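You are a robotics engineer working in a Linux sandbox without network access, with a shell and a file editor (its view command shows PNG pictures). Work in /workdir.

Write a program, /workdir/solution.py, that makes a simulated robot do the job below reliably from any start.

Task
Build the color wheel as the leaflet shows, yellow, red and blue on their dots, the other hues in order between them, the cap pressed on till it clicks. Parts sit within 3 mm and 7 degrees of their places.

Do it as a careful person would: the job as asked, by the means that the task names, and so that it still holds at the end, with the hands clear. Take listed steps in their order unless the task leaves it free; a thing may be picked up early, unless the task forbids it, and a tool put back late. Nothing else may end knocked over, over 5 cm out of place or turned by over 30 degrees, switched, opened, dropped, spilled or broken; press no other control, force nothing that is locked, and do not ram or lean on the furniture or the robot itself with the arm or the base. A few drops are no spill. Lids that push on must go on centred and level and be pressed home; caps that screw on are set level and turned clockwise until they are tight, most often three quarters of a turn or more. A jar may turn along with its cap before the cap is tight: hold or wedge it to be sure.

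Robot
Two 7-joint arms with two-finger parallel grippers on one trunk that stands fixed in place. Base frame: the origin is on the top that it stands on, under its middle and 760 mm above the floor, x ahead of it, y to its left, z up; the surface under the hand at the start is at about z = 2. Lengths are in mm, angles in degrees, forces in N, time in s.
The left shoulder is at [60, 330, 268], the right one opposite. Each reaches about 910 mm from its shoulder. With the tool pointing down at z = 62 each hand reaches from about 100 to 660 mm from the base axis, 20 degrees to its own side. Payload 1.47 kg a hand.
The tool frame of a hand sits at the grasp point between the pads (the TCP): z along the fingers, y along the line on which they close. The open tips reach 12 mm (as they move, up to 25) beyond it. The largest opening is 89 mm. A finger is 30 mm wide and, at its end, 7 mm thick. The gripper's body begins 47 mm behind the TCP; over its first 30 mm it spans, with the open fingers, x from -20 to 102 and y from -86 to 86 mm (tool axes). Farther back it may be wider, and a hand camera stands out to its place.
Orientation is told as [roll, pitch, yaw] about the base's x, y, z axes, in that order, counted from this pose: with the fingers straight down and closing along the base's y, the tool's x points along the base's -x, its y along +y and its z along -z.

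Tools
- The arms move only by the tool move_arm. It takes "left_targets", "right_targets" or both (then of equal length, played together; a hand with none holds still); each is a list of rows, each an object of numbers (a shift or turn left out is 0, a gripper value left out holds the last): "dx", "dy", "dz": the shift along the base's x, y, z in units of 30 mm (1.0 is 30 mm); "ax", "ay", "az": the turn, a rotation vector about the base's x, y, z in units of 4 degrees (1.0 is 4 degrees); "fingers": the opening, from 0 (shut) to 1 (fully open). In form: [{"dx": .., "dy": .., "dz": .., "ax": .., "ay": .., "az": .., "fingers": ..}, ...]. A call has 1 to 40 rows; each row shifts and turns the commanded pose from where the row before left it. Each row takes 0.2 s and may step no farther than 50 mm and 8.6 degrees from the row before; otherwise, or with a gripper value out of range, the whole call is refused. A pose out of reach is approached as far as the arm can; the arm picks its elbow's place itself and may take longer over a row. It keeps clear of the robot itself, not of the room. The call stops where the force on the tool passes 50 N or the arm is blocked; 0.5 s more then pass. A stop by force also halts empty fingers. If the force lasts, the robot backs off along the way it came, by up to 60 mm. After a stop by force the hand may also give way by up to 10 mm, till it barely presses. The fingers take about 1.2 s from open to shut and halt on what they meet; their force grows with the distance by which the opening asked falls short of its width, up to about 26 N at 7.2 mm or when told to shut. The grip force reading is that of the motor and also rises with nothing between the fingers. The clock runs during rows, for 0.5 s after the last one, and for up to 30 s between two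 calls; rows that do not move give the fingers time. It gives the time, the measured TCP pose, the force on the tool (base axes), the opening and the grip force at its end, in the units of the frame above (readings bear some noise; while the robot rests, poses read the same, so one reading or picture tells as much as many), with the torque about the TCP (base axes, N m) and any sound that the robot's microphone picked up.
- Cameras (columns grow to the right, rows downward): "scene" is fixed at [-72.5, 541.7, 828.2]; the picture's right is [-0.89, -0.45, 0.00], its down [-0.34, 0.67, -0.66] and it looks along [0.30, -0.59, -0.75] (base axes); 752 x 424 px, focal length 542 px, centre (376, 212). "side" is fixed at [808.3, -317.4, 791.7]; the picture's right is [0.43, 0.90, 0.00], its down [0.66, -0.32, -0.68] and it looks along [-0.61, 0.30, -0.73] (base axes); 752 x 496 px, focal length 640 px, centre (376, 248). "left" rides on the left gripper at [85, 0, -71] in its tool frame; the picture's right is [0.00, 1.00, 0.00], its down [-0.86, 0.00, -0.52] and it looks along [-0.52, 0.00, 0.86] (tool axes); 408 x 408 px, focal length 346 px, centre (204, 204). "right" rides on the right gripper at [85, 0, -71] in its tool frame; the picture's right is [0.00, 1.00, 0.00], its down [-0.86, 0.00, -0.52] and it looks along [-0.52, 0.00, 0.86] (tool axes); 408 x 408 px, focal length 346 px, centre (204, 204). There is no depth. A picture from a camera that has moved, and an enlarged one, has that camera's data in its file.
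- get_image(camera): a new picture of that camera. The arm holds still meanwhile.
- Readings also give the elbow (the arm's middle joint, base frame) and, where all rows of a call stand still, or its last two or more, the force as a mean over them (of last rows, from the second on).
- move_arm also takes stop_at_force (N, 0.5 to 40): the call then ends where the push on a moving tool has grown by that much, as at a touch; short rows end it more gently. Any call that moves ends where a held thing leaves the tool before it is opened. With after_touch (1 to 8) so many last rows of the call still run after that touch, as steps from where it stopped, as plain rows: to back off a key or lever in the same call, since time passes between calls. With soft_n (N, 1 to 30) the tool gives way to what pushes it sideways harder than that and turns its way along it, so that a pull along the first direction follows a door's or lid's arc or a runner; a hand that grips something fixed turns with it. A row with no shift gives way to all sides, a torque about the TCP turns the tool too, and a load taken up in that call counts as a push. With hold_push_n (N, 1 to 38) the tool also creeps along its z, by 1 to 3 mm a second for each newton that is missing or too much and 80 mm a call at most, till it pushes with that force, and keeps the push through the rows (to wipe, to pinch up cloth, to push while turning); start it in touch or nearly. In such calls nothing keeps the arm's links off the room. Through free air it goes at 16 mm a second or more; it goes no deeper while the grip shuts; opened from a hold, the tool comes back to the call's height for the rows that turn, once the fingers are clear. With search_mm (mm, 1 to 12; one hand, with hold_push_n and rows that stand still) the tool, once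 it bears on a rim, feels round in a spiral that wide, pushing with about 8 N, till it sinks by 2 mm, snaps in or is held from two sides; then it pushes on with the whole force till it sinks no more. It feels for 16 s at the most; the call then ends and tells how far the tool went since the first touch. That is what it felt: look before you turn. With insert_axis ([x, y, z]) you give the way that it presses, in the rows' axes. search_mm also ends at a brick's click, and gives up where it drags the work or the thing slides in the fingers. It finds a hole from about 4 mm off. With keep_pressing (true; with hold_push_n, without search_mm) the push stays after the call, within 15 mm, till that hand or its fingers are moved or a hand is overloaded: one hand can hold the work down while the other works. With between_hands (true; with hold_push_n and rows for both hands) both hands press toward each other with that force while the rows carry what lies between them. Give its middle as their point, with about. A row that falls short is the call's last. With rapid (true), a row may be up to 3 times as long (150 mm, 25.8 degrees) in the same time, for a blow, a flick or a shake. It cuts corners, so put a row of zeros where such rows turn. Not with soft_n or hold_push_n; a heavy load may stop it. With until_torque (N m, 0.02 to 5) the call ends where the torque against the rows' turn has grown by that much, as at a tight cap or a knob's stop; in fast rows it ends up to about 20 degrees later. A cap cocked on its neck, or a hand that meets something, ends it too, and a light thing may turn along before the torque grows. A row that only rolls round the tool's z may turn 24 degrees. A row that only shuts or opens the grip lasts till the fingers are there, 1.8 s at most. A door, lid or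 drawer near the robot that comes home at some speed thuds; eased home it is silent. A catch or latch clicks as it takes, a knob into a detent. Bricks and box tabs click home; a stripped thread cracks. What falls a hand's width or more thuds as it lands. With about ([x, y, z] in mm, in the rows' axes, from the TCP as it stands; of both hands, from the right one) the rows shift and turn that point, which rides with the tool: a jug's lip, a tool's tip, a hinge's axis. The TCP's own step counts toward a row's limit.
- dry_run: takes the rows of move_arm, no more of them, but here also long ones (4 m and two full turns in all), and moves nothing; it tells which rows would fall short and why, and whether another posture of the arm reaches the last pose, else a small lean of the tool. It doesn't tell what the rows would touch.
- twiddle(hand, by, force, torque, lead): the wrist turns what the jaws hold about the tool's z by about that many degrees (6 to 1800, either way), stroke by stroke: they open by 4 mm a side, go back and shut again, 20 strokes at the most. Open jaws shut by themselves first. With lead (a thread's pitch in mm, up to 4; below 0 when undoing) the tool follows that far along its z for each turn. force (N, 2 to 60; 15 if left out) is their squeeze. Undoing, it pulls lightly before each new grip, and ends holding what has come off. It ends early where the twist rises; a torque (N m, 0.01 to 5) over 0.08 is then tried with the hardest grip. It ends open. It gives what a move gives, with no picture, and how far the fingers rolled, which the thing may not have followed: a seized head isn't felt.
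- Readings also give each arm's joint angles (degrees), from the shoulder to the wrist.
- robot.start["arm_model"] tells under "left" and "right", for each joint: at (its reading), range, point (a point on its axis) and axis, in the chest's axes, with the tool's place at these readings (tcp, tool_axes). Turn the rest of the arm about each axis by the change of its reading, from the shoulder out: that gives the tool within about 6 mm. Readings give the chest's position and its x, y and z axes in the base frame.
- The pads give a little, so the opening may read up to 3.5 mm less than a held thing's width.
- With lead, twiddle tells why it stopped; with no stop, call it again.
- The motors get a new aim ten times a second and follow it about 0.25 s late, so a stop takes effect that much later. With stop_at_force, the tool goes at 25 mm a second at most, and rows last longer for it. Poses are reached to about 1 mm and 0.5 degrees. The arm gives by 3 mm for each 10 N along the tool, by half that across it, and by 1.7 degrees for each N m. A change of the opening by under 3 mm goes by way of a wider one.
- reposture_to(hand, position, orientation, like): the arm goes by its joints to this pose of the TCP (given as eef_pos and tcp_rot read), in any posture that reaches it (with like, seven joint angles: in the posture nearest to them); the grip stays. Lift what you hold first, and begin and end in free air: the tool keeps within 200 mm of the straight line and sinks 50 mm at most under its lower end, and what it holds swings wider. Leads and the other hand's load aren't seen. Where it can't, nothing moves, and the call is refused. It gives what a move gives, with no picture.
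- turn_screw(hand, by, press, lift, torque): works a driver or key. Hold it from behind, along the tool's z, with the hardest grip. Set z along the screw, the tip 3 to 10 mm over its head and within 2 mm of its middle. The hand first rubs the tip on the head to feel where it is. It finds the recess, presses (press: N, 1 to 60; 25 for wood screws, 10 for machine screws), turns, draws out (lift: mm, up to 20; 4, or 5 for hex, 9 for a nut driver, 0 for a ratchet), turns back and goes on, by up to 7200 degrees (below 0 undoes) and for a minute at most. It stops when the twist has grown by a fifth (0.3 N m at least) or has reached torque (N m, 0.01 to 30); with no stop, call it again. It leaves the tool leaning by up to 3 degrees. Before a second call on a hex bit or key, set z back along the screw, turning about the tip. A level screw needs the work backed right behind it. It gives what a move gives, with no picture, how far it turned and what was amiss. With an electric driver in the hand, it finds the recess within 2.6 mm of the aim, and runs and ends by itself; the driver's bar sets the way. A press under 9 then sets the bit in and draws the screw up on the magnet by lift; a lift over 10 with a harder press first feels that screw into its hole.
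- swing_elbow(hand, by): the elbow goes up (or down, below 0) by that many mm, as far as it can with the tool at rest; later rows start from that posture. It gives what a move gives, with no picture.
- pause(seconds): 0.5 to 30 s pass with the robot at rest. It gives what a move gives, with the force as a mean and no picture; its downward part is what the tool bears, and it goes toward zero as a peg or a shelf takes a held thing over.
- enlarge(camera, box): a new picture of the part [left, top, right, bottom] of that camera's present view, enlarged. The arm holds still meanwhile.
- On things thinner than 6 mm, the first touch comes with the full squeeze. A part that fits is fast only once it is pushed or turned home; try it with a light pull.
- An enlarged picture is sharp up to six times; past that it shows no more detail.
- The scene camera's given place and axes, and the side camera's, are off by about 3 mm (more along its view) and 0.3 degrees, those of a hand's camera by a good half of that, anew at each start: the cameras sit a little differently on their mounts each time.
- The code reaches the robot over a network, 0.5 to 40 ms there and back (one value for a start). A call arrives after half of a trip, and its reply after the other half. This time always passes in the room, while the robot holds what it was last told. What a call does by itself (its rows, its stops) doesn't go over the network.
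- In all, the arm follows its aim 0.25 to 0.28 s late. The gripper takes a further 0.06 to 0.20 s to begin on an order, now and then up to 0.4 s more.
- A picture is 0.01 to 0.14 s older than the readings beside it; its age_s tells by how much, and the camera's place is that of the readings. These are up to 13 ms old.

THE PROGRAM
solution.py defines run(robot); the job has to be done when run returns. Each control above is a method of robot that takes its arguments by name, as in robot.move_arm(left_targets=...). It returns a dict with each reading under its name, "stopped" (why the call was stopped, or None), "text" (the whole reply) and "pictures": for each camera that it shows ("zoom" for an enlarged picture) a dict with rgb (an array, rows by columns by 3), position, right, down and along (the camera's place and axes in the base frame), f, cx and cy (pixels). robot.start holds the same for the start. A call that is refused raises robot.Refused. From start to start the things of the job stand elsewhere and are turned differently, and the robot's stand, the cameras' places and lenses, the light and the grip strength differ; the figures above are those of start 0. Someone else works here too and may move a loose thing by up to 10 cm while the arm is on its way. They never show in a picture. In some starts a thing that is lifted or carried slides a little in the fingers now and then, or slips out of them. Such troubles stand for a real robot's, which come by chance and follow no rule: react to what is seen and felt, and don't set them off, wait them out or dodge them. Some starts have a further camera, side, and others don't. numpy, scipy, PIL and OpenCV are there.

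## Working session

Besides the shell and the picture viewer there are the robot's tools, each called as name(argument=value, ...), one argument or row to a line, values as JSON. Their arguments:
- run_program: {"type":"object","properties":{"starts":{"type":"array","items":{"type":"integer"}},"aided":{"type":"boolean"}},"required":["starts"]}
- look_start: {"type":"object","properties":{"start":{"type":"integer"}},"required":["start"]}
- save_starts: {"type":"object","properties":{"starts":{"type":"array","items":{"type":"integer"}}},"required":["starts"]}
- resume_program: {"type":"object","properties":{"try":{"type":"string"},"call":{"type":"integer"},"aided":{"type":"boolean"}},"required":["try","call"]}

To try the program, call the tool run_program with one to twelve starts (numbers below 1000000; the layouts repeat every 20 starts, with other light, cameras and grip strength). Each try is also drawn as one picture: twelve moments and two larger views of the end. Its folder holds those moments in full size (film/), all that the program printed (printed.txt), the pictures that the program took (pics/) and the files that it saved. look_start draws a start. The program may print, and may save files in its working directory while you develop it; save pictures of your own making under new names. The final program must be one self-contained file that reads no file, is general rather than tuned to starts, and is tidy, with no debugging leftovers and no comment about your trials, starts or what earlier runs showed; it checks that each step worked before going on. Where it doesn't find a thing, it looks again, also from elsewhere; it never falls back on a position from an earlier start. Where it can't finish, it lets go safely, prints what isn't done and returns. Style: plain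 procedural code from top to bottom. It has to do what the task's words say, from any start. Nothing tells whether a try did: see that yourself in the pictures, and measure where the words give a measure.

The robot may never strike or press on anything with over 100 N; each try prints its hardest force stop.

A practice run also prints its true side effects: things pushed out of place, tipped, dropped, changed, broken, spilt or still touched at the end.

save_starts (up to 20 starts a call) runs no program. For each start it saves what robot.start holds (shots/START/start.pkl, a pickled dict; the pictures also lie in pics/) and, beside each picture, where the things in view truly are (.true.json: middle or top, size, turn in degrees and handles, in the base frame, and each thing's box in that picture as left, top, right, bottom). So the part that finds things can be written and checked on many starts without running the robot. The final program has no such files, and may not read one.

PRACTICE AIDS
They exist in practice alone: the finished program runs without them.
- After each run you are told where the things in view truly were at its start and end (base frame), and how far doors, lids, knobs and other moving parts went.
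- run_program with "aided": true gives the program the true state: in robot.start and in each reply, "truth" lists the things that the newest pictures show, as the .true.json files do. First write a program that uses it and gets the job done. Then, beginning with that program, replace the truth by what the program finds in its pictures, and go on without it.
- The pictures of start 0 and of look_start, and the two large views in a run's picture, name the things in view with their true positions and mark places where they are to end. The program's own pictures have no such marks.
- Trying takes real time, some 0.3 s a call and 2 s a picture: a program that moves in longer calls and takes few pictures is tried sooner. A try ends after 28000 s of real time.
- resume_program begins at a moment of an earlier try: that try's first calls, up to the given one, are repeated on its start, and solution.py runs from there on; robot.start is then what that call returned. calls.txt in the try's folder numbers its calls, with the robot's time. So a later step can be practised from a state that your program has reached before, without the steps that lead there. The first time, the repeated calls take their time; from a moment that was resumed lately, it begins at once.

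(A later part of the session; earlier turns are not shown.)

View /workdir/v/a.png

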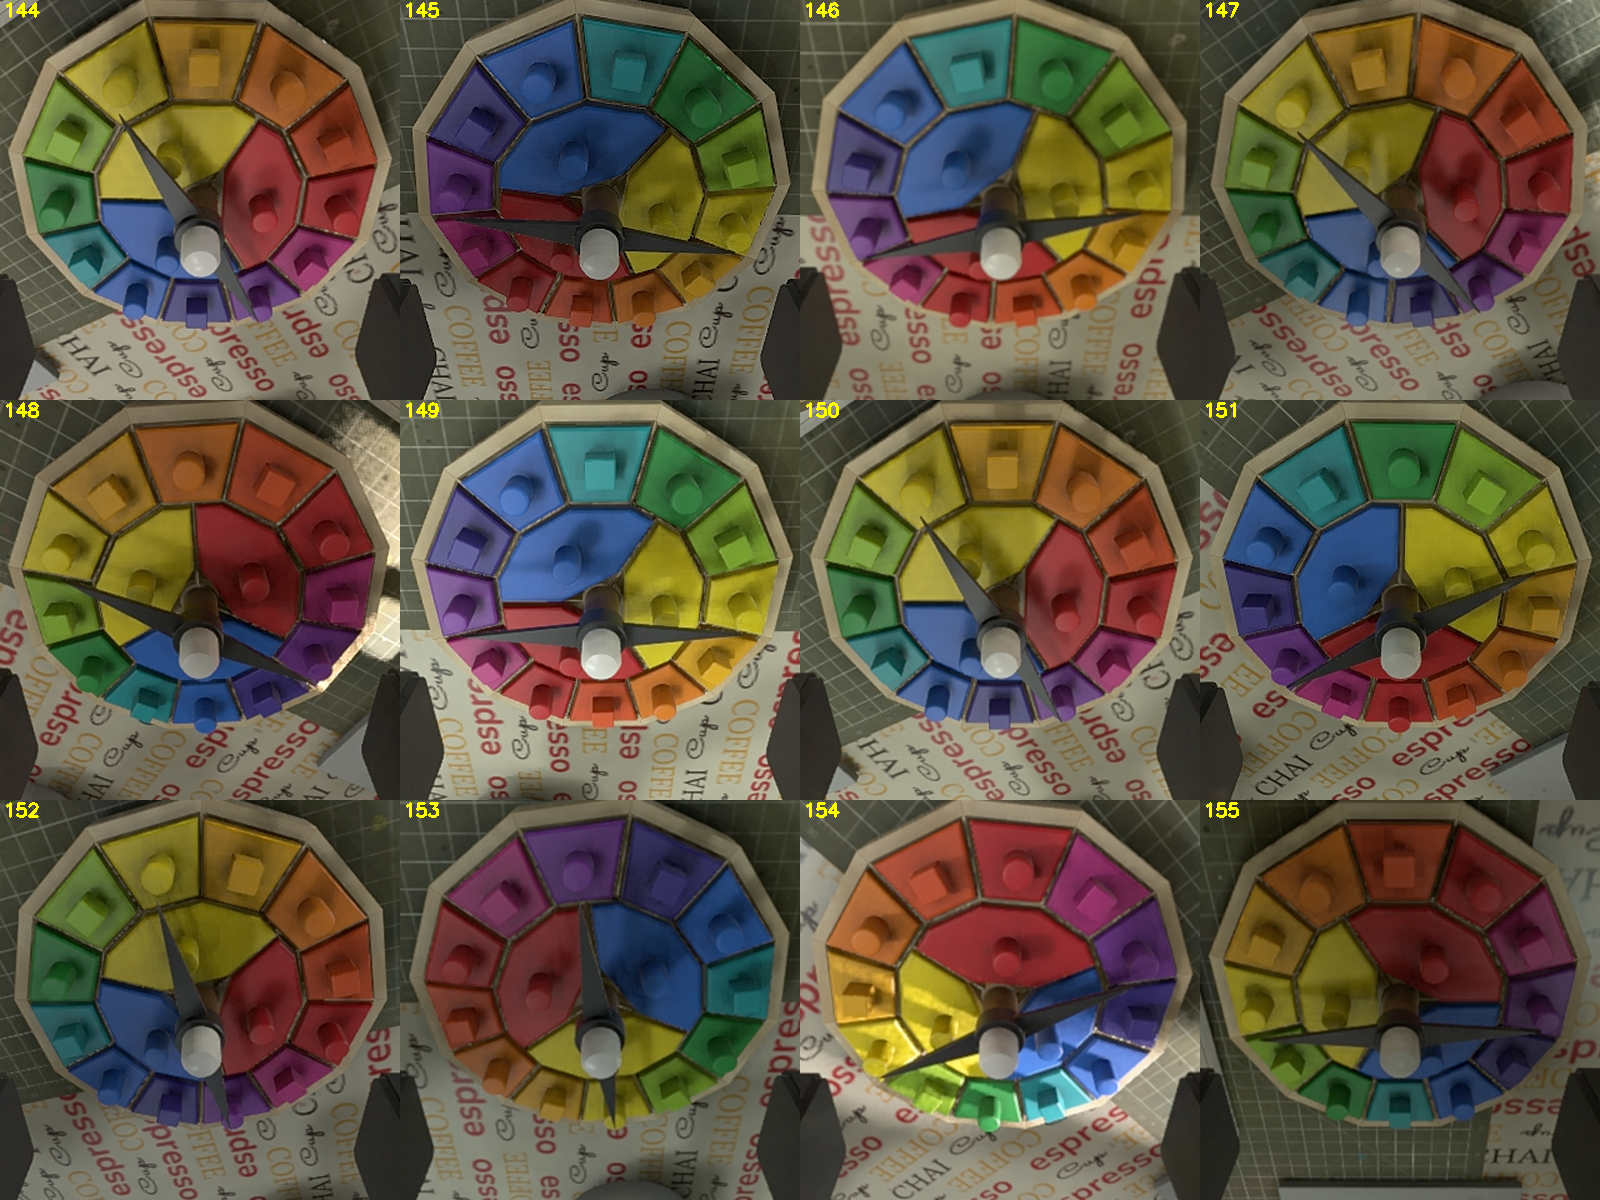

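```bash
cd /workdir && cat src/p0_head.py src/p1_shapes.py src/p5_table.py src/p6_plan.py
```

```text
"""Builds the color wheel: center pieces, twelve tiles, collar, pointer and cap.

Every part is located by fitting its shape to hand-camera pictures, measured again in the fingers over its
place, lowered by touch and checked once it is let go. Lengths are in mm, angles in degrees, forces in N.
"""
import collections
import functools
import itertools

import cv2
import numpy as np
from scipy.ndimage import maximum_filter
from scipy.spatial import ConvexHull
from scipy.spatial.transform import Rotation


# ---------------------------------------------------------------- frames

def frame(axes=np.eye(3), origin=(0, 0, 0)):
    pose = np.eye(4)
    pose[:3, :3], pose[:3, 3] = axes, origin
    return pose


def shift(x=0, y=0, z=0):
    return frame(origin=(x, y, z))


def turn(x=0, y=0, z=0):
    return frame(Rotation.from_rotvec([x, y, z], degrees=True).as_matrix())


def inverse(pose):
    return np.linalg.inv(pose)


def place(pose, points):
    """Points given in a frame (or in a stack of frames), as seen from outside it."""
    return np.asarray(points, float) @ np.swapaxes(pose[..., :3, :3], -1, -2) + pose[..., None, :3, 3]


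def twist(pose):
    """The shift and the rotation vector of a pose."""
    return np.r_[pose[:3, 3], Rotation.from_matrix(pose[:3, :3]).as_rotvec(degrees=True)]


def untwist(six):
    return shift(*six[:3]) @ turn(*six[3:])


def tilt(pose):
    return np.degrees(np.arccos(np.clip(pose[..., 2, 2], -1, 1)))


def unit(vectors):
    return vectors / (np.linalg.norm(vectors, axis=-1, keepdims=True) + 1e-12)


# ---------------------------------------------------------------- shapes of the kit

def circle(radius, sides=24, phase=0.0):
    angle = np.radians(phase + np.arange(sides) * 360 / sides)
    return radius * np.c_[np.cos(angle), np.sin(angle)]


def mirrored(half):
    """A counterclockwise outline from its half at positive y."""
    return np.array(half + [(x, -y) for x, y in half[::-1] if y], float)


def solid(outline, *levels):
    """The corners of a convex solid: an outline at several heights, each drawn in by some mm."""
    side = unit(np.roll(outline, -1, 0) - outline)
    inward = np.c_[-side[:, 1], side[:, 0]]
    before = np.roll(inward, 1, 0)
    mitre = (inward + before) / (1 + (inward * before).sum(1, keepdims=True))
    return np.concatenate([np.c_[outline + inset * mitre, np.full(len(outline), z)] for z, inset in levels])


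def box(xs, ys, zs):
    return np.array(list(itertools.product(xs, ys, zs)), float)


def faces(corners):
    return np.unique(ConvexHull(corners).equations.round(4), axis=0)


def edge_samples(start, end, normal_a, normal_b, spacing):
    """Rows of: point, piece of edge, and the normals of the two faces that meet there."""
    count = max(1, round(np.linalg.norm(end - start) / spacing))
    piece = (end - start) / count
    return [np.r_[start + (i + .5) * piece, piece, normal_a, normal_b] for i in range(count)]


def shape(solids, marks=(), spacing=2.0):
    """A thing made of convex solids; marks are further edges on it: (outline, height, +1 facing up or -1 down)."""
    rows, sharp = [], []
    for corners in solids:
        hull = ConvexHull(corners)
        for i, j in zip(np.repeat(np.arange(len(hull.simplices)), 3), hull.neighbors.ravel()):
            a, b = hull.equations[i, :3], hull.equations[j, :3]
            if i < j and a @ b < .9995:
                start, end = corners[np.intersect1d(hull.simplices[i], hull.simplices[j])]
                samples = edge_samples(start, end, a, b, spacing)
                rows += samples
                sharp += [a @ b < .5] * len(samples)
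    for outline, z, facing in marks:
        rim = np.c_[outline, np.full(len(outline), z)]
        for start, end in zip(rim, np.roll(rim, 1, 0)):
            samples = edge_samples(start, end, (0, 0, facing), (0, 0, facing), spacing)
            rows += samples
            sharp += [True] * len(samples)
    corners = np.concatenate(solids)
    return {'edges': np.array(rows).reshape(-1, 4, 3), 'sharp': np.array(sharp), 'solids': solids,
            'faces': [faces(s) for s in solids], 'corners': corners[ConvexHull(corners).vertices]}


def plate(half):
    return solid(mirrored(half), (0, 1), (1, 0), (8.2, 0), (8.9, .7))


# A part's frame: z up from its bottom, through its knob or hole; x outward once it is in the wheel.
FLOOR, RIM, PIN_TOP, INNER, OUTER = 18.0, 23.1, 66.0, 30.1, 67.2
RIM_OUTLINE = circle(89.8 / np.cos(np.radians(15)), 12, 15)
BASE_BODY = solid(RIM_OUTLINE, (0, 0), (RIM, 0))
ROUND_KNOB = solid(circle(6.1), (8, 0), (24.3, 0), (25, .7))
SQUARE_KNOB = solid(mirrored([(5.75, 5.75), (-5.75, 5.75)]), (8, 0), (21.6, 0), (22.3, .7))
TILE = plate([(14.95, 20.1), (-14.95, 12.1)])
BLADE = mirrored([(61, .1), (8, 6.15)])
SHAPES = {
    'center': shape([plate([(18.5, 13.0), (5.4, 35.7), (-4.4, 41.2), (-18.95, 16.05)]), ROUND_KNOB]),
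    'round tile': shape([TILE, ROUND_KNOB]),
    'square tile': shape([TILE, SQUARE_KNOB]),
    'collar': shape([solid(circle(8.45), (.4, 0), (23.6, 0))], [(circle(4.4), 23.7, 1), (circle(4.4), .3, -1)]),
    'pointer': shape([solid(circle(10.8), (.2, 0), (10.8, 0))] + [solid(s * BLADE, (4.3, 0), (6.7, 0)) for s in (1, -1)]),
    'cap': shape([solid(circle(8), (0, 0), (12.1, 0), (15.1, 1.4))], [(circle(6.6), 15.1, 1), (circle(4.2), -.01, -1)]),
}
BASE = shape([solid(circle(3.85), (RIM, 0), (PIN_TOP - 2, 0), (PIN_TOP, 2))],
             [(RIM_OUTLINE, RIM, 1), (circle(9.5), RIM - .2, 1)]
             + [(circle(9.4, 16) + r * way, FLOOR + .2, 1) for way in circle(1, 3) for r in (INNER, OUTER)], 3.5)
TRAY = shape([box((-89.7, 89.7), (-112.7, 112.7), (-8, 0))], spacing=5)

# Hue, its spread, least and most saturation; for a gray, +1 if it is lighter than what is round it and -1 if darker.
Paint = collections.namedtuple('Paint', 'hue spread least most shade', defaults=(2, 0))
BROWN, BLACK, WHITE = Paint(25, 8, .27, .75), Paint(0, 999, -1, .3, -1), Paint(0, 999, -1, .3, 1)
# Clockwise round the wheel from the yellow dot.
PAINTS = {'yellow': Paint(54.5, 9, .5), 'amber': Paint(39, 7.5, .58), 'orange': Paint(23, 6, .58),
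          'vermilion': Paint(11.5, 5, .55), 'red': Paint(0, 7, .48), 'magenta': Paint(331, 15, .4),
          'violet': Paint(274, 16, .3), 'indigo': Paint(245, 13, .3), 'blue': Paint(220, 12, .42),
          'teal': Paint(181, 18, .36), 'green': Paint(128, 22, .36), 'lime': Paint(84, 16, .48)}
# The base's red, green and blue, as shares of their mean.
WOOD = np.array([1.17, 1.06, .77])


def new_part(name, kind, paint, home):
    return {'name': name, 'kind': kind, 'shape': SHAPES[kind], 'paint': paint, 'home': home, 'pose': None,
            'views': [], 'done': False, 'hemmed in': 0, 'on_pin': not home[:2, 3].any()}


def kit():
    """The parts in the leaflet's order, each with its place in the base's frame."""
    def pocket(hue, radius):
        return turn(z=-30 * list(PAINTS).index(hue)) @ shift(radius, 0, FLOOR)

    primaries, secondaries = ['blue', 'red', 'yellow'], ['green', 'violet', 'orange']
    tertiaries = ['lime', 'teal', 'indigo', 'magenta', 'vermilion', 'amber']
    return ([new_part(hue + ' center piece', 'center', PAINTS[hue], pocket(hue, INNER)) for hue in primaries]
            + [new_part(hue + ' tile', 'round tile', PAINTS[hue], pocket(hue, OUTER)) for hue in primaries + secondaries]
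            + [new_part(hue + ' tile', 'square tile', PAINTS[hue], pocket(hue, OUTER)) for hue in tertiaries]
            + [new_part('collar', 'collar', BROWN, shift(z=RIM)),
               new_part('pointer', 'pointer', BLACK, shift(z=RIM + 24)),
               new_part('cap', 'cap', WHITE, shift(z=RIM + 35))])


# ---------------------------------------------------------------- getting to know the table

def slope_beyond(foot):
    """The heights to keep above for a leaflet that leans back from this x."""
    return np.clip(1.9 * (map_cells()[..., 0] - foot), 0, 290).astype(np.float32)


def views_of(hand, point, distance, radius=None, slants=((0, 10), (20, 31))):
    """Views of a point from different sides, one for each group of slants."""
    views = []
    for some in slants:
        view = look(hand, np.array(point, float), distance, views, radius, some)
        views += [view] if view else []
    return views


def survey(distance=390, xs=(255,), ys=(460, 265, 70)):
    """Views of the whole table."""
    WORLD['views'] = [view for hand in ('right', 'left') for y in ys for x in xs
                      for view in views_of(hand, (x, y * SIDES[hand], TRAY_TOP), distance)]
    return WORLD['views']


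def searches():
    """Ever more thorough looks at the table: the last survey, a new one, then spot by spot from where parts lay."""
    yield WORLD['views']
    yield resurvey()
    spots = box((120, 220, 320), range(-550, 600, 100), (TRAY_TOP,))
    for spot in spots[np.linalg.norm(spots - WORLD['picked'], axis=1).argsort()]:
        yield close_views(spot)


def map_room(views):
    """The height map of all but the kit: the leaflet, the trays, and room for the low things round them."""
    foot, middle_y, _ = find_leaflet(views)
    WORLD['trays'] = find_trays(views, foot)
    x, y = map_cells().transpose(2, 0, 1)
    room = np.maximum(bare_room(), np.where(np.abs(y - middle_y) < LEAFLET_WIDTH / 2 + 25, slope_beyond(foot - 8), slope_beyond(foot + 70)))
    if len(WORLD['trays']) < 2:
        WORLD['room'] = np.maximum(room, CLUTTER)
        return
    corners = [place(tray, TRAY['corners']) for tray in WORLD['trays']]
    ys = np.concatenate(corners)[:, 1]
    for tray in corners:
        stamp(room, tray)
    WORLD['room'] = np.where((x > foot - 8) | (y < ys.min() - 12) | (y > ys.max() + 12), np.maximum(room, CLUTTER), room)


def hiding(without=None):
    """The faces of what may hide an edge of a part, or else of the base."""
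    solids = [(part['pose'], planes) for part in WORLD['parts'] for planes in part['shape']['faces']
              if part is not without and part['pose'] is not None]
    if without is not None:
        solids += [(WORLD['base'], planes) for planes in [faces(BASE_BODY)] + BASE['faces']]
    return [moved_faces(pose, planes) for pose, planes in solids]


def set_base(pose):
    """Takes the base to be at this pose, with the parts that are in it."""
    for part in WORLD['parts']:
        if part['done']:
            part['pose'] = pose @ inverse(WORLD['base']) @ part['pose']
    WORLD['base'] = pose


def study_base(hands, *guesses):
    """Tries one way after another to guess the base's pose. Gives close views of it from the first that holds."""
    for guess in guesses:
        set_base(guess())
        centre = place(WORLD['base'], [(0, 0, RIM)])[0]
        close = [view for hand in hands for view in views_of(hand, centre, 215, None, ((0, 10), (45, 55), (15, 31)))]
        shares = [fit([view], BASE, WORLD['base'], None, (5, 5, 2, .5, .5, 4), (6, 4, 3, 2, 1.5, 1, 1), hiding())[1] for view in close]
        if len(shares) > 1 and np.median(shares) > .62:
            return close
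    raise Stuck('the base was not found')


def follow_base(hand=None):
    """Finds the base anew: where it was, else near there, else anywhere. Gives close views of it."""
    last = WORLD['base']
    hand = hand or nearest_first(last[:3, 3])[0]
    close = study_base([hand], lambda: last, lambda: find_base(views_of(hand, last[:3, 3], 390)), lambda: find_base(survey()))
    set_base(fit(close, BASE, WORLD['base'], None, (5, 5, .5, .2, .2, 4), (6, 4, 3, 2, 1.5, 1, .7, .7), hiding())[0])
    return close


def nearest_first(point):
    """The hands, the one that is better placed for a point first."""
    return sorted(SIDES, key=lambda hand: np.linalg.norm(tool(hand)[:2, 3] - point[:2]) - point[1] * SIDES[hand])


def taken(part, pose):
    """Whether another part is known to lie there."""
    return any(other is not part and other['pose'] is not None and np.linalg.norm(middle(other) - middle(part, pose)) < 10
               for other in WORLD['parts'])


def close_up(part):
    """How many mm round a part its close views show."""
    return 95 if part['kind'] == 'pointer' else 65


def close_views(point, radius=None):
    """Two views of a point from near by, with whichever hand gets there."""
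    views = []
    for hand in nearest_first(point):
        if len(views) < 2:
            views += views_of(hand, point, 215, radius, ((0, 10), (31, 45)))
    return views


def inspect(part, guess, again=True):
    """Looks closely for a part at and near a pose. Gives how well it fits, its pose and the views."""
    def judged(pose):
        return rated(part, *settle(views, part, pose, others=others))

    def best():
        return max([one for one in found if not taken(part, one[1])], key=lambda one: one[0], default=(0, guess))

    point, others, home = middle(part, guess), hiding(part), WORLD['base'] @ part['home']
    views = close_views(point, close_up(part))
    on_base = [home @ turn(z=yaw) for yaw in (range(0, 180, 6) if part['kind'] == 'pointer' else [0])]
    found = [judged(pose) for pose in [guess] + on_base if np.linalg.norm(middle(part, pose) - point) < 45]
    if best()[0] < .8:
        found += sightings(views, part, point, 80, others, .8)
        found.append(judged(shift(z=-footing(part, best()[1])[1]) @ best()[1]))
    share, pose = best()
    if again and share > .25 and np.linalg.norm((middle(part, pose) - point)[:2]) > 20:
        return inspect(part, pose, False)
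    return share, pose, views


def stands_home(views, part):
    """Whether the views show a part's knob, or its top, right in its place. Goes by bare edges, as glare spoils colors."""
    form, others = part['shape'], hiding(part)
    pose = fit(views, form, WORLD['base'] @ part['home'], None, (.5, .5, .3, .3, .3, 1.5), (1.5, 1, .7), others)[0]
    upper = form['edges'][:, 0, 2] > .45 * form['corners'][:, 2].max()
    stands = fit(views, dict(form, edges=form['edges'][upper], sharp=form['sharp'][upper]), pose, None, [.01] * 6, (1,), others)[1] > .5
    if stands:
        part.update(pose=pose, views=views)
    return stands


def confirm(part):
    """Looks whether a part is at home, if need be after finding the base anew."""
    def seen():
        return stands_home(close_views(middle(part, WORLD['base'] @ part['home']), close_up(part)), part)

    return seen() or bool(follow_base()) and seen()


def likely_poses(views, part, least):
    return [pose for share, pose in sightings(views, part) if share > least and not taken(part, pose)][:3]


def locate(part):
    """Finds a part: where it was last seen, else wherever a search shows it."""
    best = (0, None, []) if part['pose'] is None else inspect(part, part['pose'])
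    for views in searches() if best[0] < .65 else ():
        for guess in likely_poses(views, part, .2 if views is WORLD['views'] else .35):
            if best[0] < .65:
                best = max(best, inspect(part, guess), key=lambda one: one[0])
        if best[0] > (.52 if views is WORLD['views'] else .46):
            break
    if best[0] < .38:
        raise Stuck(f"the {part['name']} was not found")
    _, part['pose'], part['views'] = best


def note_parts(views):
    """Notes where the views show the parts that are still to go in."""
    loose = [part for part in WORLD['parts'] if not part['done']]
    for part in loose:
        part['pose'] = None
    for part in loose:
        part['pose'] = next(iter(likely_poses(views, part, .3)), None)


def resurvey():
    """Looks over the whole table again, for things may have been moved."""
    follow_base()
    note_parts(survey())
    return WORLD['views']


def begin(robot):
    """Maps the table, finds the base and the parts, and corrects the hand cameras."""
    ROBOT.update(link=robot, now=robot.start, arms=robot.start['arm_model'], sounds='',
                 chest=np.array(robot.start['chest position'], float))
    WORLD.update(base=None, parts=kit(), failed=[], picked=np.array([250, 0, 0]), room=np.maximum(bare_room(), slope_beyond(350)))
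    for hand in SIDES:
        MOUNT[hand], GAIN[hand] = inverse(tool(hand)) @ camera_given(robot.start['pictures'][hand]), np.ones(3)
        drive(hand, [shift(z=max(0, 350 - tool(hand)[2, 3])) @ tool(hand)], rest=0)
    map_room(survey())
    close = study_base(SIDES, lambda: find_base(WORLD['views']), lambda: find_base(survey(270, (170, 310), (420, 300, 180, 60))))
    set_base(calibrate(close + WORLD['views'], WORLD['base']))
    balance(close + WORLD['views'], WORLD['base'])
    map_room(WORLD['views'])
    note_parts(WORLD['views'])


# ---------------------------------------------------------------- choosing a grip

# Width of the knob or body, the opening to go round it, the heights between which it is gripped, the height that the
# pads must stay above, the degrees between the ways to close on it and between turns that leave the part alike.
Handle = collections.namedtuple('Handle', 'width opening low high floor closings alike')
HANDLES = {'center': Handle(12.2, 22, 9, 24.3, 11, 15, 360), 'round tile': Handle(12.2, 22, 9, 24.3, 11, 15, 360),
           'square tile': Handle(11.5, 21, 9, 21.6, 11, 90, 360), 'collar': Handle(16.9, 24, .5, 23.5, -99, 15, 15),
           'pointer': Handle(21.6, 31, .5, 10.5, 2, 180, 180), 'cap': Handle(16, 24, .5, 12, -99, 15, 15),
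           'tile plate': Handle(32, 52, .5, 8.4, -99, 90, 360), 'center plate': Handle(37.5, 50, .5, 8.4, -99, 180, 360)}
# A part whose knob is hard to get at can be taken by either end of its plate, and set down in a better place.
PLATES = {'center': 'center plate', 'round tile': 'tile plate', 'square tile': 'tile plate'}


def profiles(handle):
    """Tool poses on a part that close along its y, and what each costs for a less sure hold."""
    axis, found = np.linspace((0, 0, handle.low), (0, 0, handle.high), 40), []
    for pitch, aside in itertools.product(range(-180, 180, 15), (0, -6, 6, -11.5, 11.5) + (-16, 16) * (handle.floor < 0)):
        fitting = []
        for depth in np.arange(8.5, -3, -1):
            grip = shift(z=(handle.low + handle.high) / 2) @ turn(y=pitch) @ DOWN @ shift(-aside, 0, depth - 25)
            x, _, z = place(inverse(grip), axis).T
            contact = ((np.abs(x) < 14) & (z < 24)).mean() * (handle.high - handle.low)
            if contact > 5.5 and place(grip, box((-15.5, 15.5), (0,), (0, 25)))[:, 2].min() >= handle.floor:
                fitting.append((grip, 30 / contact + abs(aside) / 20))
        found += fitting[:8:2] if handle.floor < 0 else fitting[:1]
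    return np.array([grip for grip, _ in found]), np.array([cost for _, cost in found])


def at_both_ends(grips, costs):
    return np.concatenate([turn(z=90) @ shift(x=end) @ grips for end in (-8, 8)]), np.tile(costs + 6, 2)


PROFILES = {name: at_both_ends(*profiles(handle)) if name in PLATES.values() else profiles(handle) for name, handle in HANDLES.items()}
APPROACH = 65


def backed(poses, distance):
    """Tool poses drawn back from a grip, as near to straight up as the pads allow."""
    closing, drawn = poses[..., :3, 1], poses.copy()
    drawn[..., :3, 3] += distance * unit(np.array([0, 0, 1]) - closing[..., 2:] * closing)
    return drawn


def ease(hand, poses, width, maps, margin=1.2):
    """What it costs to have the tool at each pose; infinite where it would touch something or be cramped."""
    lean = tilt(poses @ DOWN)
    cost, at = np.full(len(poses), np.inf), np.nonzero(lean < 62)[0]
    if len(at):
        coarse = np.c_[poses[at, :3, :3].reshape(-1, 9) * 50, (poses[at, :2, 3] - poses[at[0], :2, 3]) / 70].round()
        _, one, same = np.unique(coarse, axis=0, return_index=True, return_inverse=True)
        angles, slack = postures(hand, poses[at[one]])
        slack = np.where(forearm_clearance(maps, hand, angles) > 0, slack, -99)[same.ravel()]
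        slack = np.min([slack, column_gap(hand, poses[at]), column_gap(hand, backed(poses[at], APPROACH))], 0)
        at, slack = at[slack > 4], slack[slack > 4]
        gap, roomy = clearance(maps, poses[at], width), clearance([maps[1]] * 2, poses[at], width) > 0
        stretch = np.linalg.norm(poses[at, :2, 3] - shoulder(hand)[:2], axis=1)
        cost[at] = np.where(gap > margin, (lean[at] / 12) ** 2 + np.maximum(25 - slack, 0) ** 2 / 50 + np.maximum(3 - gap, 0)
                            + 1.5 * ~roomy + np.maximum(stretch - 400, 0) / 60, np.inf)
    for failed in (pose for other, pose in WORLD['failed'] if other == hand):
        near = np.linalg.norm(poses[:, :3, 3] - failed[:3, 3], axis=1) < 40
        cost += near * (3 + 12 * ((poses[:, :3, :3] * failed[:3, :3]).sum((1, 2)) > 2.8))
    return cost


def grip_costs(hand, handle, pose, width, maps, wanted=slice(None)):
    """The cost of each of a handle's profiles at each turn about the part's axis."""
    grips, step = PROFILES[handle][0], HANDLES[handle].closings // 15
    costs = np.full((len(grips), len(TURNS)), np.inf)
    poses = pose @ TURNS[::step] @ grips[wanted, None]
    costs[wanted, ::step] = ease(hand, poses.reshape(-1, 4, 4), width, maps).reshape(poses.shape[:2])
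    return costs


def alike(part, pose):
    """The poses that a part may be taken to have. A round one is turned to have its y level."""
    if is_round(part):
        pose = pose @ turn(z=np.degrees(np.arctan2(pose[2, 1], pose[2, 0])))
    return [pose, pose @ shift(z=24) @ turn(y=180)] if part['kind'] == 'collar' else [pose]


def picks(part, start, handle):
    """The ways to pick a part up by a handle: hand, the pose that it is taken to have, handle, and the costs of the grips."""
    maps, poses = obstacles(part), alike(part, start)
    if is_round(part) and tilt(start) > 45:
        poses += [pose @ turn(z=7.5) for pose in poses]
    return [(hand, pose, handle, grip_costs(hand, handle, pose, HANDLES[handle].opening, maps) + PROFILES[handle][1][:, None])
            for hand, pose in itertools.product(SIDES, poses)]


def best_move(part, ways, target):
    """The cheapest of the ways to pick a part up that also lets it be put at a pose: cost, hand, pose, handle and grip."""
    maps, moves = obstacles(part), []
    for hand, pose, handle, costs in ways:
        least = costs.min(1)
        cheap = np.isfinite(least) & (least <= np.sort(least)[:60].max())
        put = grip_costs(hand, handle, target, HANDLES[handle].width + 6, maps, cheap)
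        costs = costs + np.min([np.roll(put, k, 1) for k in range(0, len(TURNS), HANDLES[handle].alike // 15)], 0)
        profile, k = np.unravel_index(costs.argmin(), costs.shape)
        moves.append((costs[profile, k], hand, pose, handle, TURNS[k] @ PROFILES[handle][0][profile]))
    return min(moves, key=lambda move: move[0])


def homes(part):
    """Where a part may be let go to end at home, and what that costs: the collar can slide the last of the way."""
    return [(WORLD['base'] @ part['home'] @ shift(z=drop), drop / 3) for drop in ((0, 8, 16) if part['kind'] == 'collar' else (0,))]


def rests(part, attitudes):
    """For some free spots on the table or the tile tray, poses in which a part touches them, turned all round."""
    heights, cells, scores = obstacles(part)[0], map_cells(), []
    size = np.linalg.norm(part['shape']['corners'][:, :2], axis=1).max()
    tile_tray = (np.abs(heights - TRAY_TOP) < .5) & (cells[..., 1] > WORLD['base'][1, 3])
    for flat, bonus in ((heights < TABLE + .1, 0), (tile_tray, 30 * part['on_pin'])):
        spare = cv2.distanceTransform(flat.astype(np.uint8), cv2.DIST_L2, 5) * CELL - size
        scores.append(bonus + np.minimum(spare, 40) + 5 * np.minimum(spare - 12, 0) - np.linalg.norm((cells - (250, 0)) * (.25, .06), axis=2))
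    score = np.where(cells[..., 0] > 130, np.max(scores, 0), -np.inf)
    turned = [spin @ frame(attitude[:3, :3]) for attitude in attitudes for spin in TURNS[::3]]
    found = []
    for _ in range(4):
        spot, level = cells.reshape(-1, 2)[score.argmax()], heights.ravel()[score.argmax()]
        found.append([shift(*(spot - middle(part, pose)[:2]), level - lowest(part, pose)) @ pose for pose in turned])
        score[np.linalg.norm(cells - spot, axis=2) < 90] = -np.inf
    return found


def way_home(part, ways):
    moves = [(best_move(part, ways, home), extra) for home, extra in homes(part)]
    return min(((move[0] + extra, *move[1:]) for move, extra in moves), key=lambda move: move[0])


def plan(part):
    """A hand, the part's pose, a handle and a grip that take it home, or to the pose to rest it in that follows; else None."""
    ways = picks(part, part['pose'], part['kind'])
    cost, *move = way_home(part, ways)
    if cost < (55 if tilt(part['pose']) > 55 else 35):
        return *move, None
    attitudes = [np.eye(4), part['pose']] + [turn(y=90)] * (part['kind'] == 'cap')
    if part['kind'] in PLATES:
        ways += picks(part, part['pose'], PLATES[part['kind']])
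        attitudes += [turn(*45 * unit(np.cross(part['pose'][2, :3], (0, 0, 1))))] * bool(tilt(part['pose']) > 55)
    for poses in rests(part, attitudes):
        for first, rest in sorted(((best_move(part, ways, rest), rest) for rest in poses), key=lambda pair: pair[0][0]):
            settled = rest if tilt(rest) > 55 else shift(*rest[:2, 3], lowest(part, rest)) @ turn(z=twist(rest)[5])
            if first[0] < cost and way_home(part, picks(part, settled, part['kind']))[0] < min(50, cost - 12):
                return *first[1:], rest
    return (*move, None) if np.isfinite(cost) else None
```

```bash
cd /workdir && cat src/p3_find.py
```

```text
# ---------------------------------------------------------------- finding things

NEAR, FAR, SIDE, PLAN = 50, 470, 700, 2.0
LEAFLET_WIDTH = 430


def on_level(view, pixels, z):
    eye, ray = camera(view)[:3, 3], rays(view, pixels)
    return eye + ray * ((z - eye[2]) / np.minimum(ray[..., 2:], -1e-3))


def sees(view, point, radius):
    """Whether a level disc lies in the picture and clear of the fingers."""
    pixels = project(view, point + np.c_[circle(radius, 8), np.zeros(8)])[0]
    return in_picture(view, pixels, 2).all() and pick(view['clear'], pixels[None]).min() > .5


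def level_grid(z):
    return np.stack(np.meshgrid(np.arange(NEAR, FAR, PLAN), np.arange(-SIDE, SIDE, PLAN), z, indexing='ij'), -1)[:, :, 0]


def top_view(views, grid, images=None):
    """The mean of the views, or of other images of the same, on a grid of points; and where any of them sees it."""
    total, count = np.zeros(grid.shape[:2] + (3,)), np.full(grid.shape[:2] + (1,), 1e-3)
    for view, image in zip(views, images or [view['rgb'] for view in views]):
        pixels = project(view, grid)[0]
        seen = (in_picture(view, pixels, 2) * pick(view['clear'], pixels))[..., None]
        total, count = total + seen * pick(image, pixels), count + seen
    return (total / count).astype(np.float32), count[..., 0] > .5


def shade_steps(colors, axis, length):
    """The step in color along one axis of a top view, averaged over so many mm along the other."""
    shade, cells = np.log(colors + .05), int(length / PLAN)
    return cv2.blur(np.roll(shade, -2, axis) - np.roll(shade, 2, axis), (1, cells) if axis else (cells, 1))


def find_leaflet(views):
    """The middle of the leaflet's bright foot."""
    grid = level_grid(TABLE)
    colors, seen = top_view(views, grid)
    usable = (cv2.erode(seen.astype(np.uint8), np.ones((7, 1), np.uint8), borderValue=0) > 0) & (grid[..., 0] > 300)
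    rise = np.clip(shade_steps(colors, 0, 20).mean(2), -.5, 1) * usable
    return grid.reshape(-1, 3)[cv2.blur(rise, (int(LEAFLET_WIDTH / PLAN), 3)).argmax()]


def find_trays(views, foot):
    """The poses of the two trays before the leaflet, as far as they are found."""
    half_x, half_y = (TRAY['corners'].max(0)[:2] / PLAN).astype(int)
    scores, spots, yaws = [], [], (0, -4, 4, -8, 8)
    for yaw in yaws:
        grid = place(turn(z=yaw), level_grid(TRAY_TOP) - (250, 0, 0)) + (250, 0, 0)
        colors, seen = top_view(views, grid)
        score = -8 * cv2.blur(np.minimum(np.abs(cv2.Laplacian(np.log(colors.mean(2) + .05), -1)), .1), (2 * half_y - 8, 2 * half_x - 8))
        for axis, half, other in ((0, half_x, half_y), (1, half_y, half_x)):
            step = shade_steps(colors, axis, 2 * other * PLAN)
            step = np.sqrt(np.linalg.norm(step - .7 * step.mean(2, keepdims=True), axis=2))
            score += np.roll(step, half, axis) + np.roll(step, -half, axis)
        whole = cv2.erode(seen.astype(np.uint8), np.ones((2 * half_x + 7, 2 * half_y + 7), np.uint8), borderValue=0)
        scores.append(np.where((whole > 0) & (grid[..., 0] < foot - 90), score, -np.inf))
        spots.append(grid)
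    scores, spots, trays = np.array(scores), np.array(spots), []
    for _ in range(2):
        best = np.unravel_index(scores.argmax(), scores.shape)
        pose, share = fit(views, TRAY, shift(*spots[best]) @ turn(z=yaws[best[0]]), None, (15, 15, .01, .001, .001, 3), (6, 4, 3, 2, 1.5))
        trays += [pose] if share > .35 else []
        scores[np.abs(spots[..., 1] - pose[1, 3]) < 300] = -np.inf
    return trays


def find_base(views):
    """The likeliest pose of the base, from its dots or the pieces on them."""
    grid, yaws = level_grid(RIM), range(0, 360, 4)
    paints = [PAINTS[hue]._replace(spread=1.3 * PAINTS[hue].spread) for hue in ('yellow', 'blue', 'red')]
    painted = [np.dstack([likeness(paint, view['rgb']) for paint in paints]) for view in views]
    maps = cv2.GaussianBlur(top_view(views, grid, painted)[0], (0, 0), 2.5).transpose(2, 0, 1) + .1
    scores = np.array([np.prod([np.roll(one, -np.round(r * way / PLAN).astype(int), (0, 1))
                                for one, way in zip(maps, circle(1, 3, yaw)) for r in (INNER, OUTER)], 0) for yaw in yaws])
    found = []
    for _ in range(4):
        k, i, j = np.unravel_index(scores.argmax(), scores.shape)
        scores[:, np.linalg.norm(grid - grid[i, j], axis=2) < 60] = 0
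        found.append(fit([view for view in views if sees(view, grid[i, j], 25)], BASE,
                         shift(*grid[i, j, :2], TABLE) @ turn(z=yaws[k]), None, (20, 20, 2, 1, 1, 10), (8, 6, 5, 4, 3, 2, 2, 1.5)))
    return max(found, key=lambda one: one[1])[0]


def disc(across):
    return cv2.getStructuringElement(cv2.MORPH_ELLIPSE, (int(across / 2) * 2 + 1,) * 2)


def pixel_size(view):
    return np.linalg.norm(on_level(view, view['centre'], 18) - camera(view)[:3, 3]) / view['f']


def presence(view, paint):
    """From 0 to 1 for each pixel: how much it looks like the paint."""
    like = likeness(paint, view['rgb']) * view['clear']
    if not paint.shade:
        return like
    brush = disc(36 / pixel_size(view))
    if paint.shade > 0:
        light = np.log(view['rgb'].min(2) + .02)
        ring = brush - cv2.erode(brush, disc(3), borderValue=0)
        contrast = cv2.morphologyEx(light, cv2.MORPH_OPEN, disc(7 / pixel_size(view))) - cv2.dilate(light, ring)
        return like * np.clip(contrast / .25, 0, 1)
    light = np.log(view['rgb'].max(2) + .02)
    return like * np.clip((cv2.morphologyEx(light, cv2.MORPH_CLOSE, brush) - light) / .2 - .75, 0, 1)


def blobs(view, part):
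    """Patches of about the part's size and color: where each lies, its outline, and whether it is cut off."""
    least, most, thin = {'center': (700, 4200, 12), 'pointer': (300, 1800, 3)}.get(part['kind'], (350, 2000, 10))
    mask = (presence(view, part['paint']) > .5).astype(np.uint8)
    brush = disc(thin / pixel_size(view))
    mask = cv2.morphologyEx(mask, cv2.MORPH_CLOSE, np.ones((3, 3), np.uint8))
    mask &= cv2.dilate(cv2.morphologyEx(mask, cv2.MORPH_OPEN, brush), brush)
    border = cv2.erode((view['clear'] > .5).astype(np.uint8), np.ones((5, 5), np.uint8), borderValue=0) == 0
    found = []
    for contour in cv2.findContours(mask, cv2.RETR_EXTERNAL, cv2.CHAIN_APPROX_NONE)[0]:
        outline, moments = contour[:, 0], cv2.moments(contour)
        if moments['m00'] > 8:
            point = on_level(view, np.array([moments['m10'], moments['m01']]) / moments['m00'], 18)
            area = moments['m00'] * (project(view, [point])[1][0] / view['f']) ** 2
            if least < area < most and NEAR < point[0] < FAR and abs(point[1]) < SIDE:
                found.append({'view': view, 'point': point, 'outline': outline,
                              'cut': border[outline[:, 1], outline[:, 0]].any()})
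    return found


def attitudes():
    """Ways in which a part may lie, in classes from flat to upside down."""
    classes = [[(0, 0)], [(t, a) for t in (13, 26, 40) for a in range(0, 360, 30)],
               [(t, a) for t in (65, 90) for a in range(0, 360, 30)],
               [(t, a) for t in (115, 140) for a in range(0, 360, 30)] + [(180, 0)]]
    return [(Rotation.from_euler('z', [[yaw] for yaw in range(0, 360, 8) for _ in tilts], degrees=True)
             * Rotation.from_euler('zxz', [(-a, t, a) for t, a in tilts] * 45, degrees=True)).as_matrix()
            for tilts in classes]


ATTITUDES = attitudes()


def guesses_from(group, form):
    """For each class of attitude, the poses whose outlines best touch those of the blobs."""
    normals, offsets = [], []
    for blob in group:
        view, ways = blob['view'], circle(1, 20)
        ends = blob['outline'][(blob['outline'] @ ways.T).argmax(0)] + .5 * ways
        normal = unit(np.cross(rays(view, ends + ways[:, ::-1] * (-1, 1)), rays(view, ends)))
        normals.append(normal)
        offsets.append(normal @ camera(view)[:3, 3])
    normals, offsets = np.concatenate(normals + [[(0, 0, -1)]]), np.concatenate(offsets + [[-6]])
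    weights = np.r_[np.ones(len(offsets) - 1), .3]
    guesses = []
    for rank, turns in enumerate(ATTITUDES):
        reach = np.concatenate([((normals @ some) @ form['corners'].T).max(2) for some in np.array_split(turns, 15)])
        origin = np.linalg.lstsq(normals * weights[:, None], ((offsets - reach) * weights).T, rcond=None)[0].T
        miss = (offsets - reach - origin @ normals.T)[:, :-1]
        cost = np.log1p(((miss - np.clip(np.median(miss, 1, keepdims=True), -1, 1)) / 1.5) ** 2).mean(1)
        for _ in range(2 if rank < 2 else 1):
            best = cost.argmin()
            guesses.append((cost[best] + .04 * rank, frame(turns[best], origin[best])))
            cost = np.where((turns * turns[best]).sum((1, 2)) > 2.5, 9, cost)
    return sorted(guesses, key=lambda guess: guess[0])


def is_round(part):
    return part['kind'] in ('collar', 'cap')


def middle(part, pose=None):
    return place(part['pose'] if pose is None else pose, [(0, 0, part['shape']['corners'][:, 2].max() / 2)])[0]


def lowest(part, pose):
    return place(pose, part['shape']['corners'])[:, 2].min()


def settle(views, part, guess, reaches=(3, 2, 1.5, 1, .7, .7), others=()):
    """Fits a part at rest; one that is nearly level is taken to lie flat."""
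    flat, play = (15, 15, 5, .2, .2, 20), (15, 15, 5, 10, 10, 20)
    pose, share = fit(views, part['shape'], guess, part['paint'], play, reaches, others, frame(origin=middle(part, guess)))
    start, stages = (pose, reaches[-3:]) if tilt(pose) < 8 else (guess, reaches)
    if tilt(start) < 8:
        level = frame(Rotation.align_vectors([(0, 0, 1)], [start[:3, 2]])[0].as_matrix() @ start[:3, :3], start[:3, 3])
        level, as_good = fit(views, part['shape'], level, part['paint'], flat, stages, others)
        if as_good > share - .03:
            pose, share, play = level, as_good, flat
    if part['on_pin']:  # Shade spoils these parts' dull colors, so their bare edges count as much.
        pose, bare = fit(views, part['shape'], pose, None, play, reaches[-3:], others, frame(origin=middle(part, pose)))
        share = min((share + bare) / 2, 2 * share)
    return pose, share


def footing(part, pose):
    """The mm by which a part would sink into the table, a tray or the base, and by which it would float above them."""
    corners = place(pose, part['shape']['corners'])[:, None] + box((-3, 3), (-3, 3), (0,))
    ground = WORLD['room'][cell_of(corners)]
    ground[ground > TRAY_TOP + 2] = TABLE
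    ground[np.linalg.norm(corners[..., :2] - WORLD['base'][:2, 3], axis=-1) < 88] = TABLE + FLOOR
    depth = ground - corners[..., 2]
    return max(depth.min(1).max(), 0), max(-depth.max(), 0)


def misplacement(part, pose):
    """The mm and the degrees by which a pose is off the part's home."""
    home, period = WORLD['base'] @ part['home'], HANDLES[part['kind']].alike
    off = min((inverse(home) @ one for one in alike(part, pose)), key=tilt)
    yaw = (np.degrees(np.arctan2(off[1, 0], off[0, 0])) + period / 2) % period - period / 2
    return np.linalg.norm(off[:3, 3]), max(tilt(off), abs(yaw) * (period > 15))


def at_home(part, pose):
    distance, angle = misplacement(part, pose)
    return distance < 2.4 and angle < 5


def rated(part, pose, share):
    """A pose with the share of edges that bear it out; less if the part would hardly lie so, or a grip failed there."""
    if at_home(part, pose):
        return share + .08, pose
    sunk, afloat = footing(part, pose)
    doubt = .06 * (tilt(pose) > 8) + .04 * (tilt(pose) > 55) + .04 * max(sunk - 1.5, 0) + np.clip(.01 * (afloat - 2), 0, .12)
    tried = sum(np.linalg.norm((failed[:3, 3] - middle(part, pose))[:2]) < 20 for _, failed in WORLD['failed'])
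    return (share - doubt - .1 * min(tried, 2)) * (afloat < 70), shift(z=sunk) @ pose


def by_outline(views, part, wanted):
    """Places where blobs show what may be a large part, each with the poses that it may have there."""
    left = [blob for view in views for blob in blobs(view, part) if wanted(blob['point'])]
    while left:
        seed = min(left, key=lambda blob: blob['cut'])
        close = [np.linalg.norm(blob['point'] - seed['point']) < 20 for blob in left]
        group, left = list(itertools.compress(left, close)), [b for b, c in zip(left, close) if not c]
        group = [blob for blob in group if not blob['cut']] or group
        if 3 * len(group) >= len(showing(views, seed['point'])):
            guesses = guesses_from(group, part['shape'])
            yield seed['point'], [pose for cost, pose in guesses if cost < guesses[0][0] + (1 if part['paint'].shade else .25)]


def by_spot(views, part, wanted):
    """Places where the views agree on a spot of a small round part's color, each with the poses that it may have there."""
    images = [np.dstack([presence(view, part['paint'])] * 3) for view in views]
    grids = np.array([level_grid(z) for z in (10, 17, 24, 33)])
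    means = [top_view(views, grid, images)[0][..., 0] ** 2 for grid in grids]
    scores = np.array([cv2.GaussianBlur(mean, (0, 0), 4 / PLAN) - cv2.GaussianBlur(mean, (0, 0), 14 / PLAN) for mean in means])
    scores *= wanted(grids)
    attitudes = [np.eye(4), turn(y=180)] + [turn(z=yaw) @ turn(y=lean) for lean, step in ((40, 60), (90, 30)) for yaw in range(0, 360, step)]
    least = max(.03, .25 * scores.max())
    for _ in range(6):
        if scores.max() > least:
            point = grids.reshape(-1, 3)[scores.argmax()]
            scores[np.linalg.norm(grids[..., :2] - point[:2], axis=-1) < 16] = 0
            yield point, [shift(*point - middle(part, attitude)) @ attitude for attitude in attitudes]


def edge_runs(views, grid):
    """Which way the views' edges run on a grid of points: complex numbers of twice that angle, small for faint edges."""
    total, count = 0, .5
    for view in views:
        colors, seen = top_view([view], grid, [cv2.GaussianBlur(view['rgb'], (0, 0), .5 / pixel_size(view))])
        slope = (cv2.Scharr(colors, -1, 0, 1) + 1j * cv2.Scharr(colors, -1, 1, 0)) / (32 * PLAN)
        seen = cv2.erode(seen.astype(np.uint8), disc(3))
        total, count = total - seen * (slope ** 2).mean(2) / ((np.abs(slope) ** 2).mean(2) + .005 ** 2), count + seen
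    return (total / count).astype(np.complex64)


def by_edges(views, part, wanted):
    """Places where edges run like the level ones of the upright part, in whatever light; each with its pose there."""
    def score(ground, yaw):
        cells = np.round(place(turn(z=yaw), point)[:, :2] / PLAN).astype(int)
        ways = (unit(place(turn(z=yaw), piece))[:, :2] @ (1, -1j)).astype(np.complex64) ** 2
        return sum((np.roll(runs(round((ground + z) / 4)), -cell, (0, 1)) * way).real for cell, way, z in zip(cells, ways, point[:, 2]))

    edges, period = part['shape']['edges'], HANDLES[part['kind']].alike
    edges = edges[(np.abs(edges[:, 1, 2]) < 1e-3) & (edges[:, 2:, 2].max(1) > -.5)]
    point, piece = edges[::len(edges) // 60 + 1, :2].transpose(1, 0, 2)
    painted, seen = top_view(views, level_grid(18), [np.dstack([likeness(part['paint'], view['rgb'])] * 3) for view in views])
    area = np.ix_(seen.any(1), seen.any(0))
    grid, yaws, grounds = level_grid(0)[area], range(0, period, 4) if period > 15 else [0], (TABLE, TRAY_TOP, 16, 22)
    runs = functools.cache(lambda level: edge_runs(views, grid + (0, 0, 4 * level)))
    gate, peaks = np.clip(2 * cv2.GaussianBlur(painted[area][..., 0], (0, 0), 2), 0, 1) * wanted(grid), []
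    for ground in grounds:
        scores = np.array([score(ground, yaw) for yaw in yaws])
        best = scores.max(0) * gate
        peaks += [(best[i, j], shift(*grid[i, j, :2], ground) @ turn(z=yaws[scores[:, i, j].argmax()]))
                  for i, j in np.argwhere((best == maximum_filter(best, 5)) & (best > .3 * max(best.max(), 1)))]
    tried = [rated(part, *fit(showing(views, middle(part, pose)), part['shape'], pose, part['paint'], (15, 15, 5, .2, .2, 20), (3, 2, 1.2)))
             for _, pose in best_first(peaks)[:12 * len(views) + 20]]
    for _, pose in distinct(part, tried)[:4]:
        yield middle(part, pose), [pose]


def showing(views, point):
    return [view for view in views if sees(view, point, 8)]


def best_first(scored):
    return sorted(scored, key=lambda one: -one[0])


def distinct(part, scored):
    """Of scored poses of a part, the best one for each place, the best of all first."""
    kept = []
    for share, pose in best_first(scored):
        if all(np.linalg.norm(middle(part, pose) - middle(part, other)) > 8 for _, other in kept):
            kept.append((share, pose))
    return kept


def sightings(views, part, near=np.zeros(3), within=np.inf, others=(), enough=.58):
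    """Where the part may be in the views, by its color or else by its edges: (how well it fits, pose), the best first."""
    found = []
    for search in (by_spot if is_round(part) else by_outline, by_edges):
        if len(views) < 2 or any(share > enough and not taken(part, pose) for share, pose in found):
            break
        for point, guesses in search(views, part, lambda points: np.linalg.norm(points[..., :2] - near[:2], axis=-1) < within):
            some = showing(views, point)
            if len(some) > 1:
                found += best_first(rated(part, *settle(some, part, guess, (4, 3, 2, 1.5, 1), others)) for guess in guesses)[:1]
    return distinct(part, found)
```

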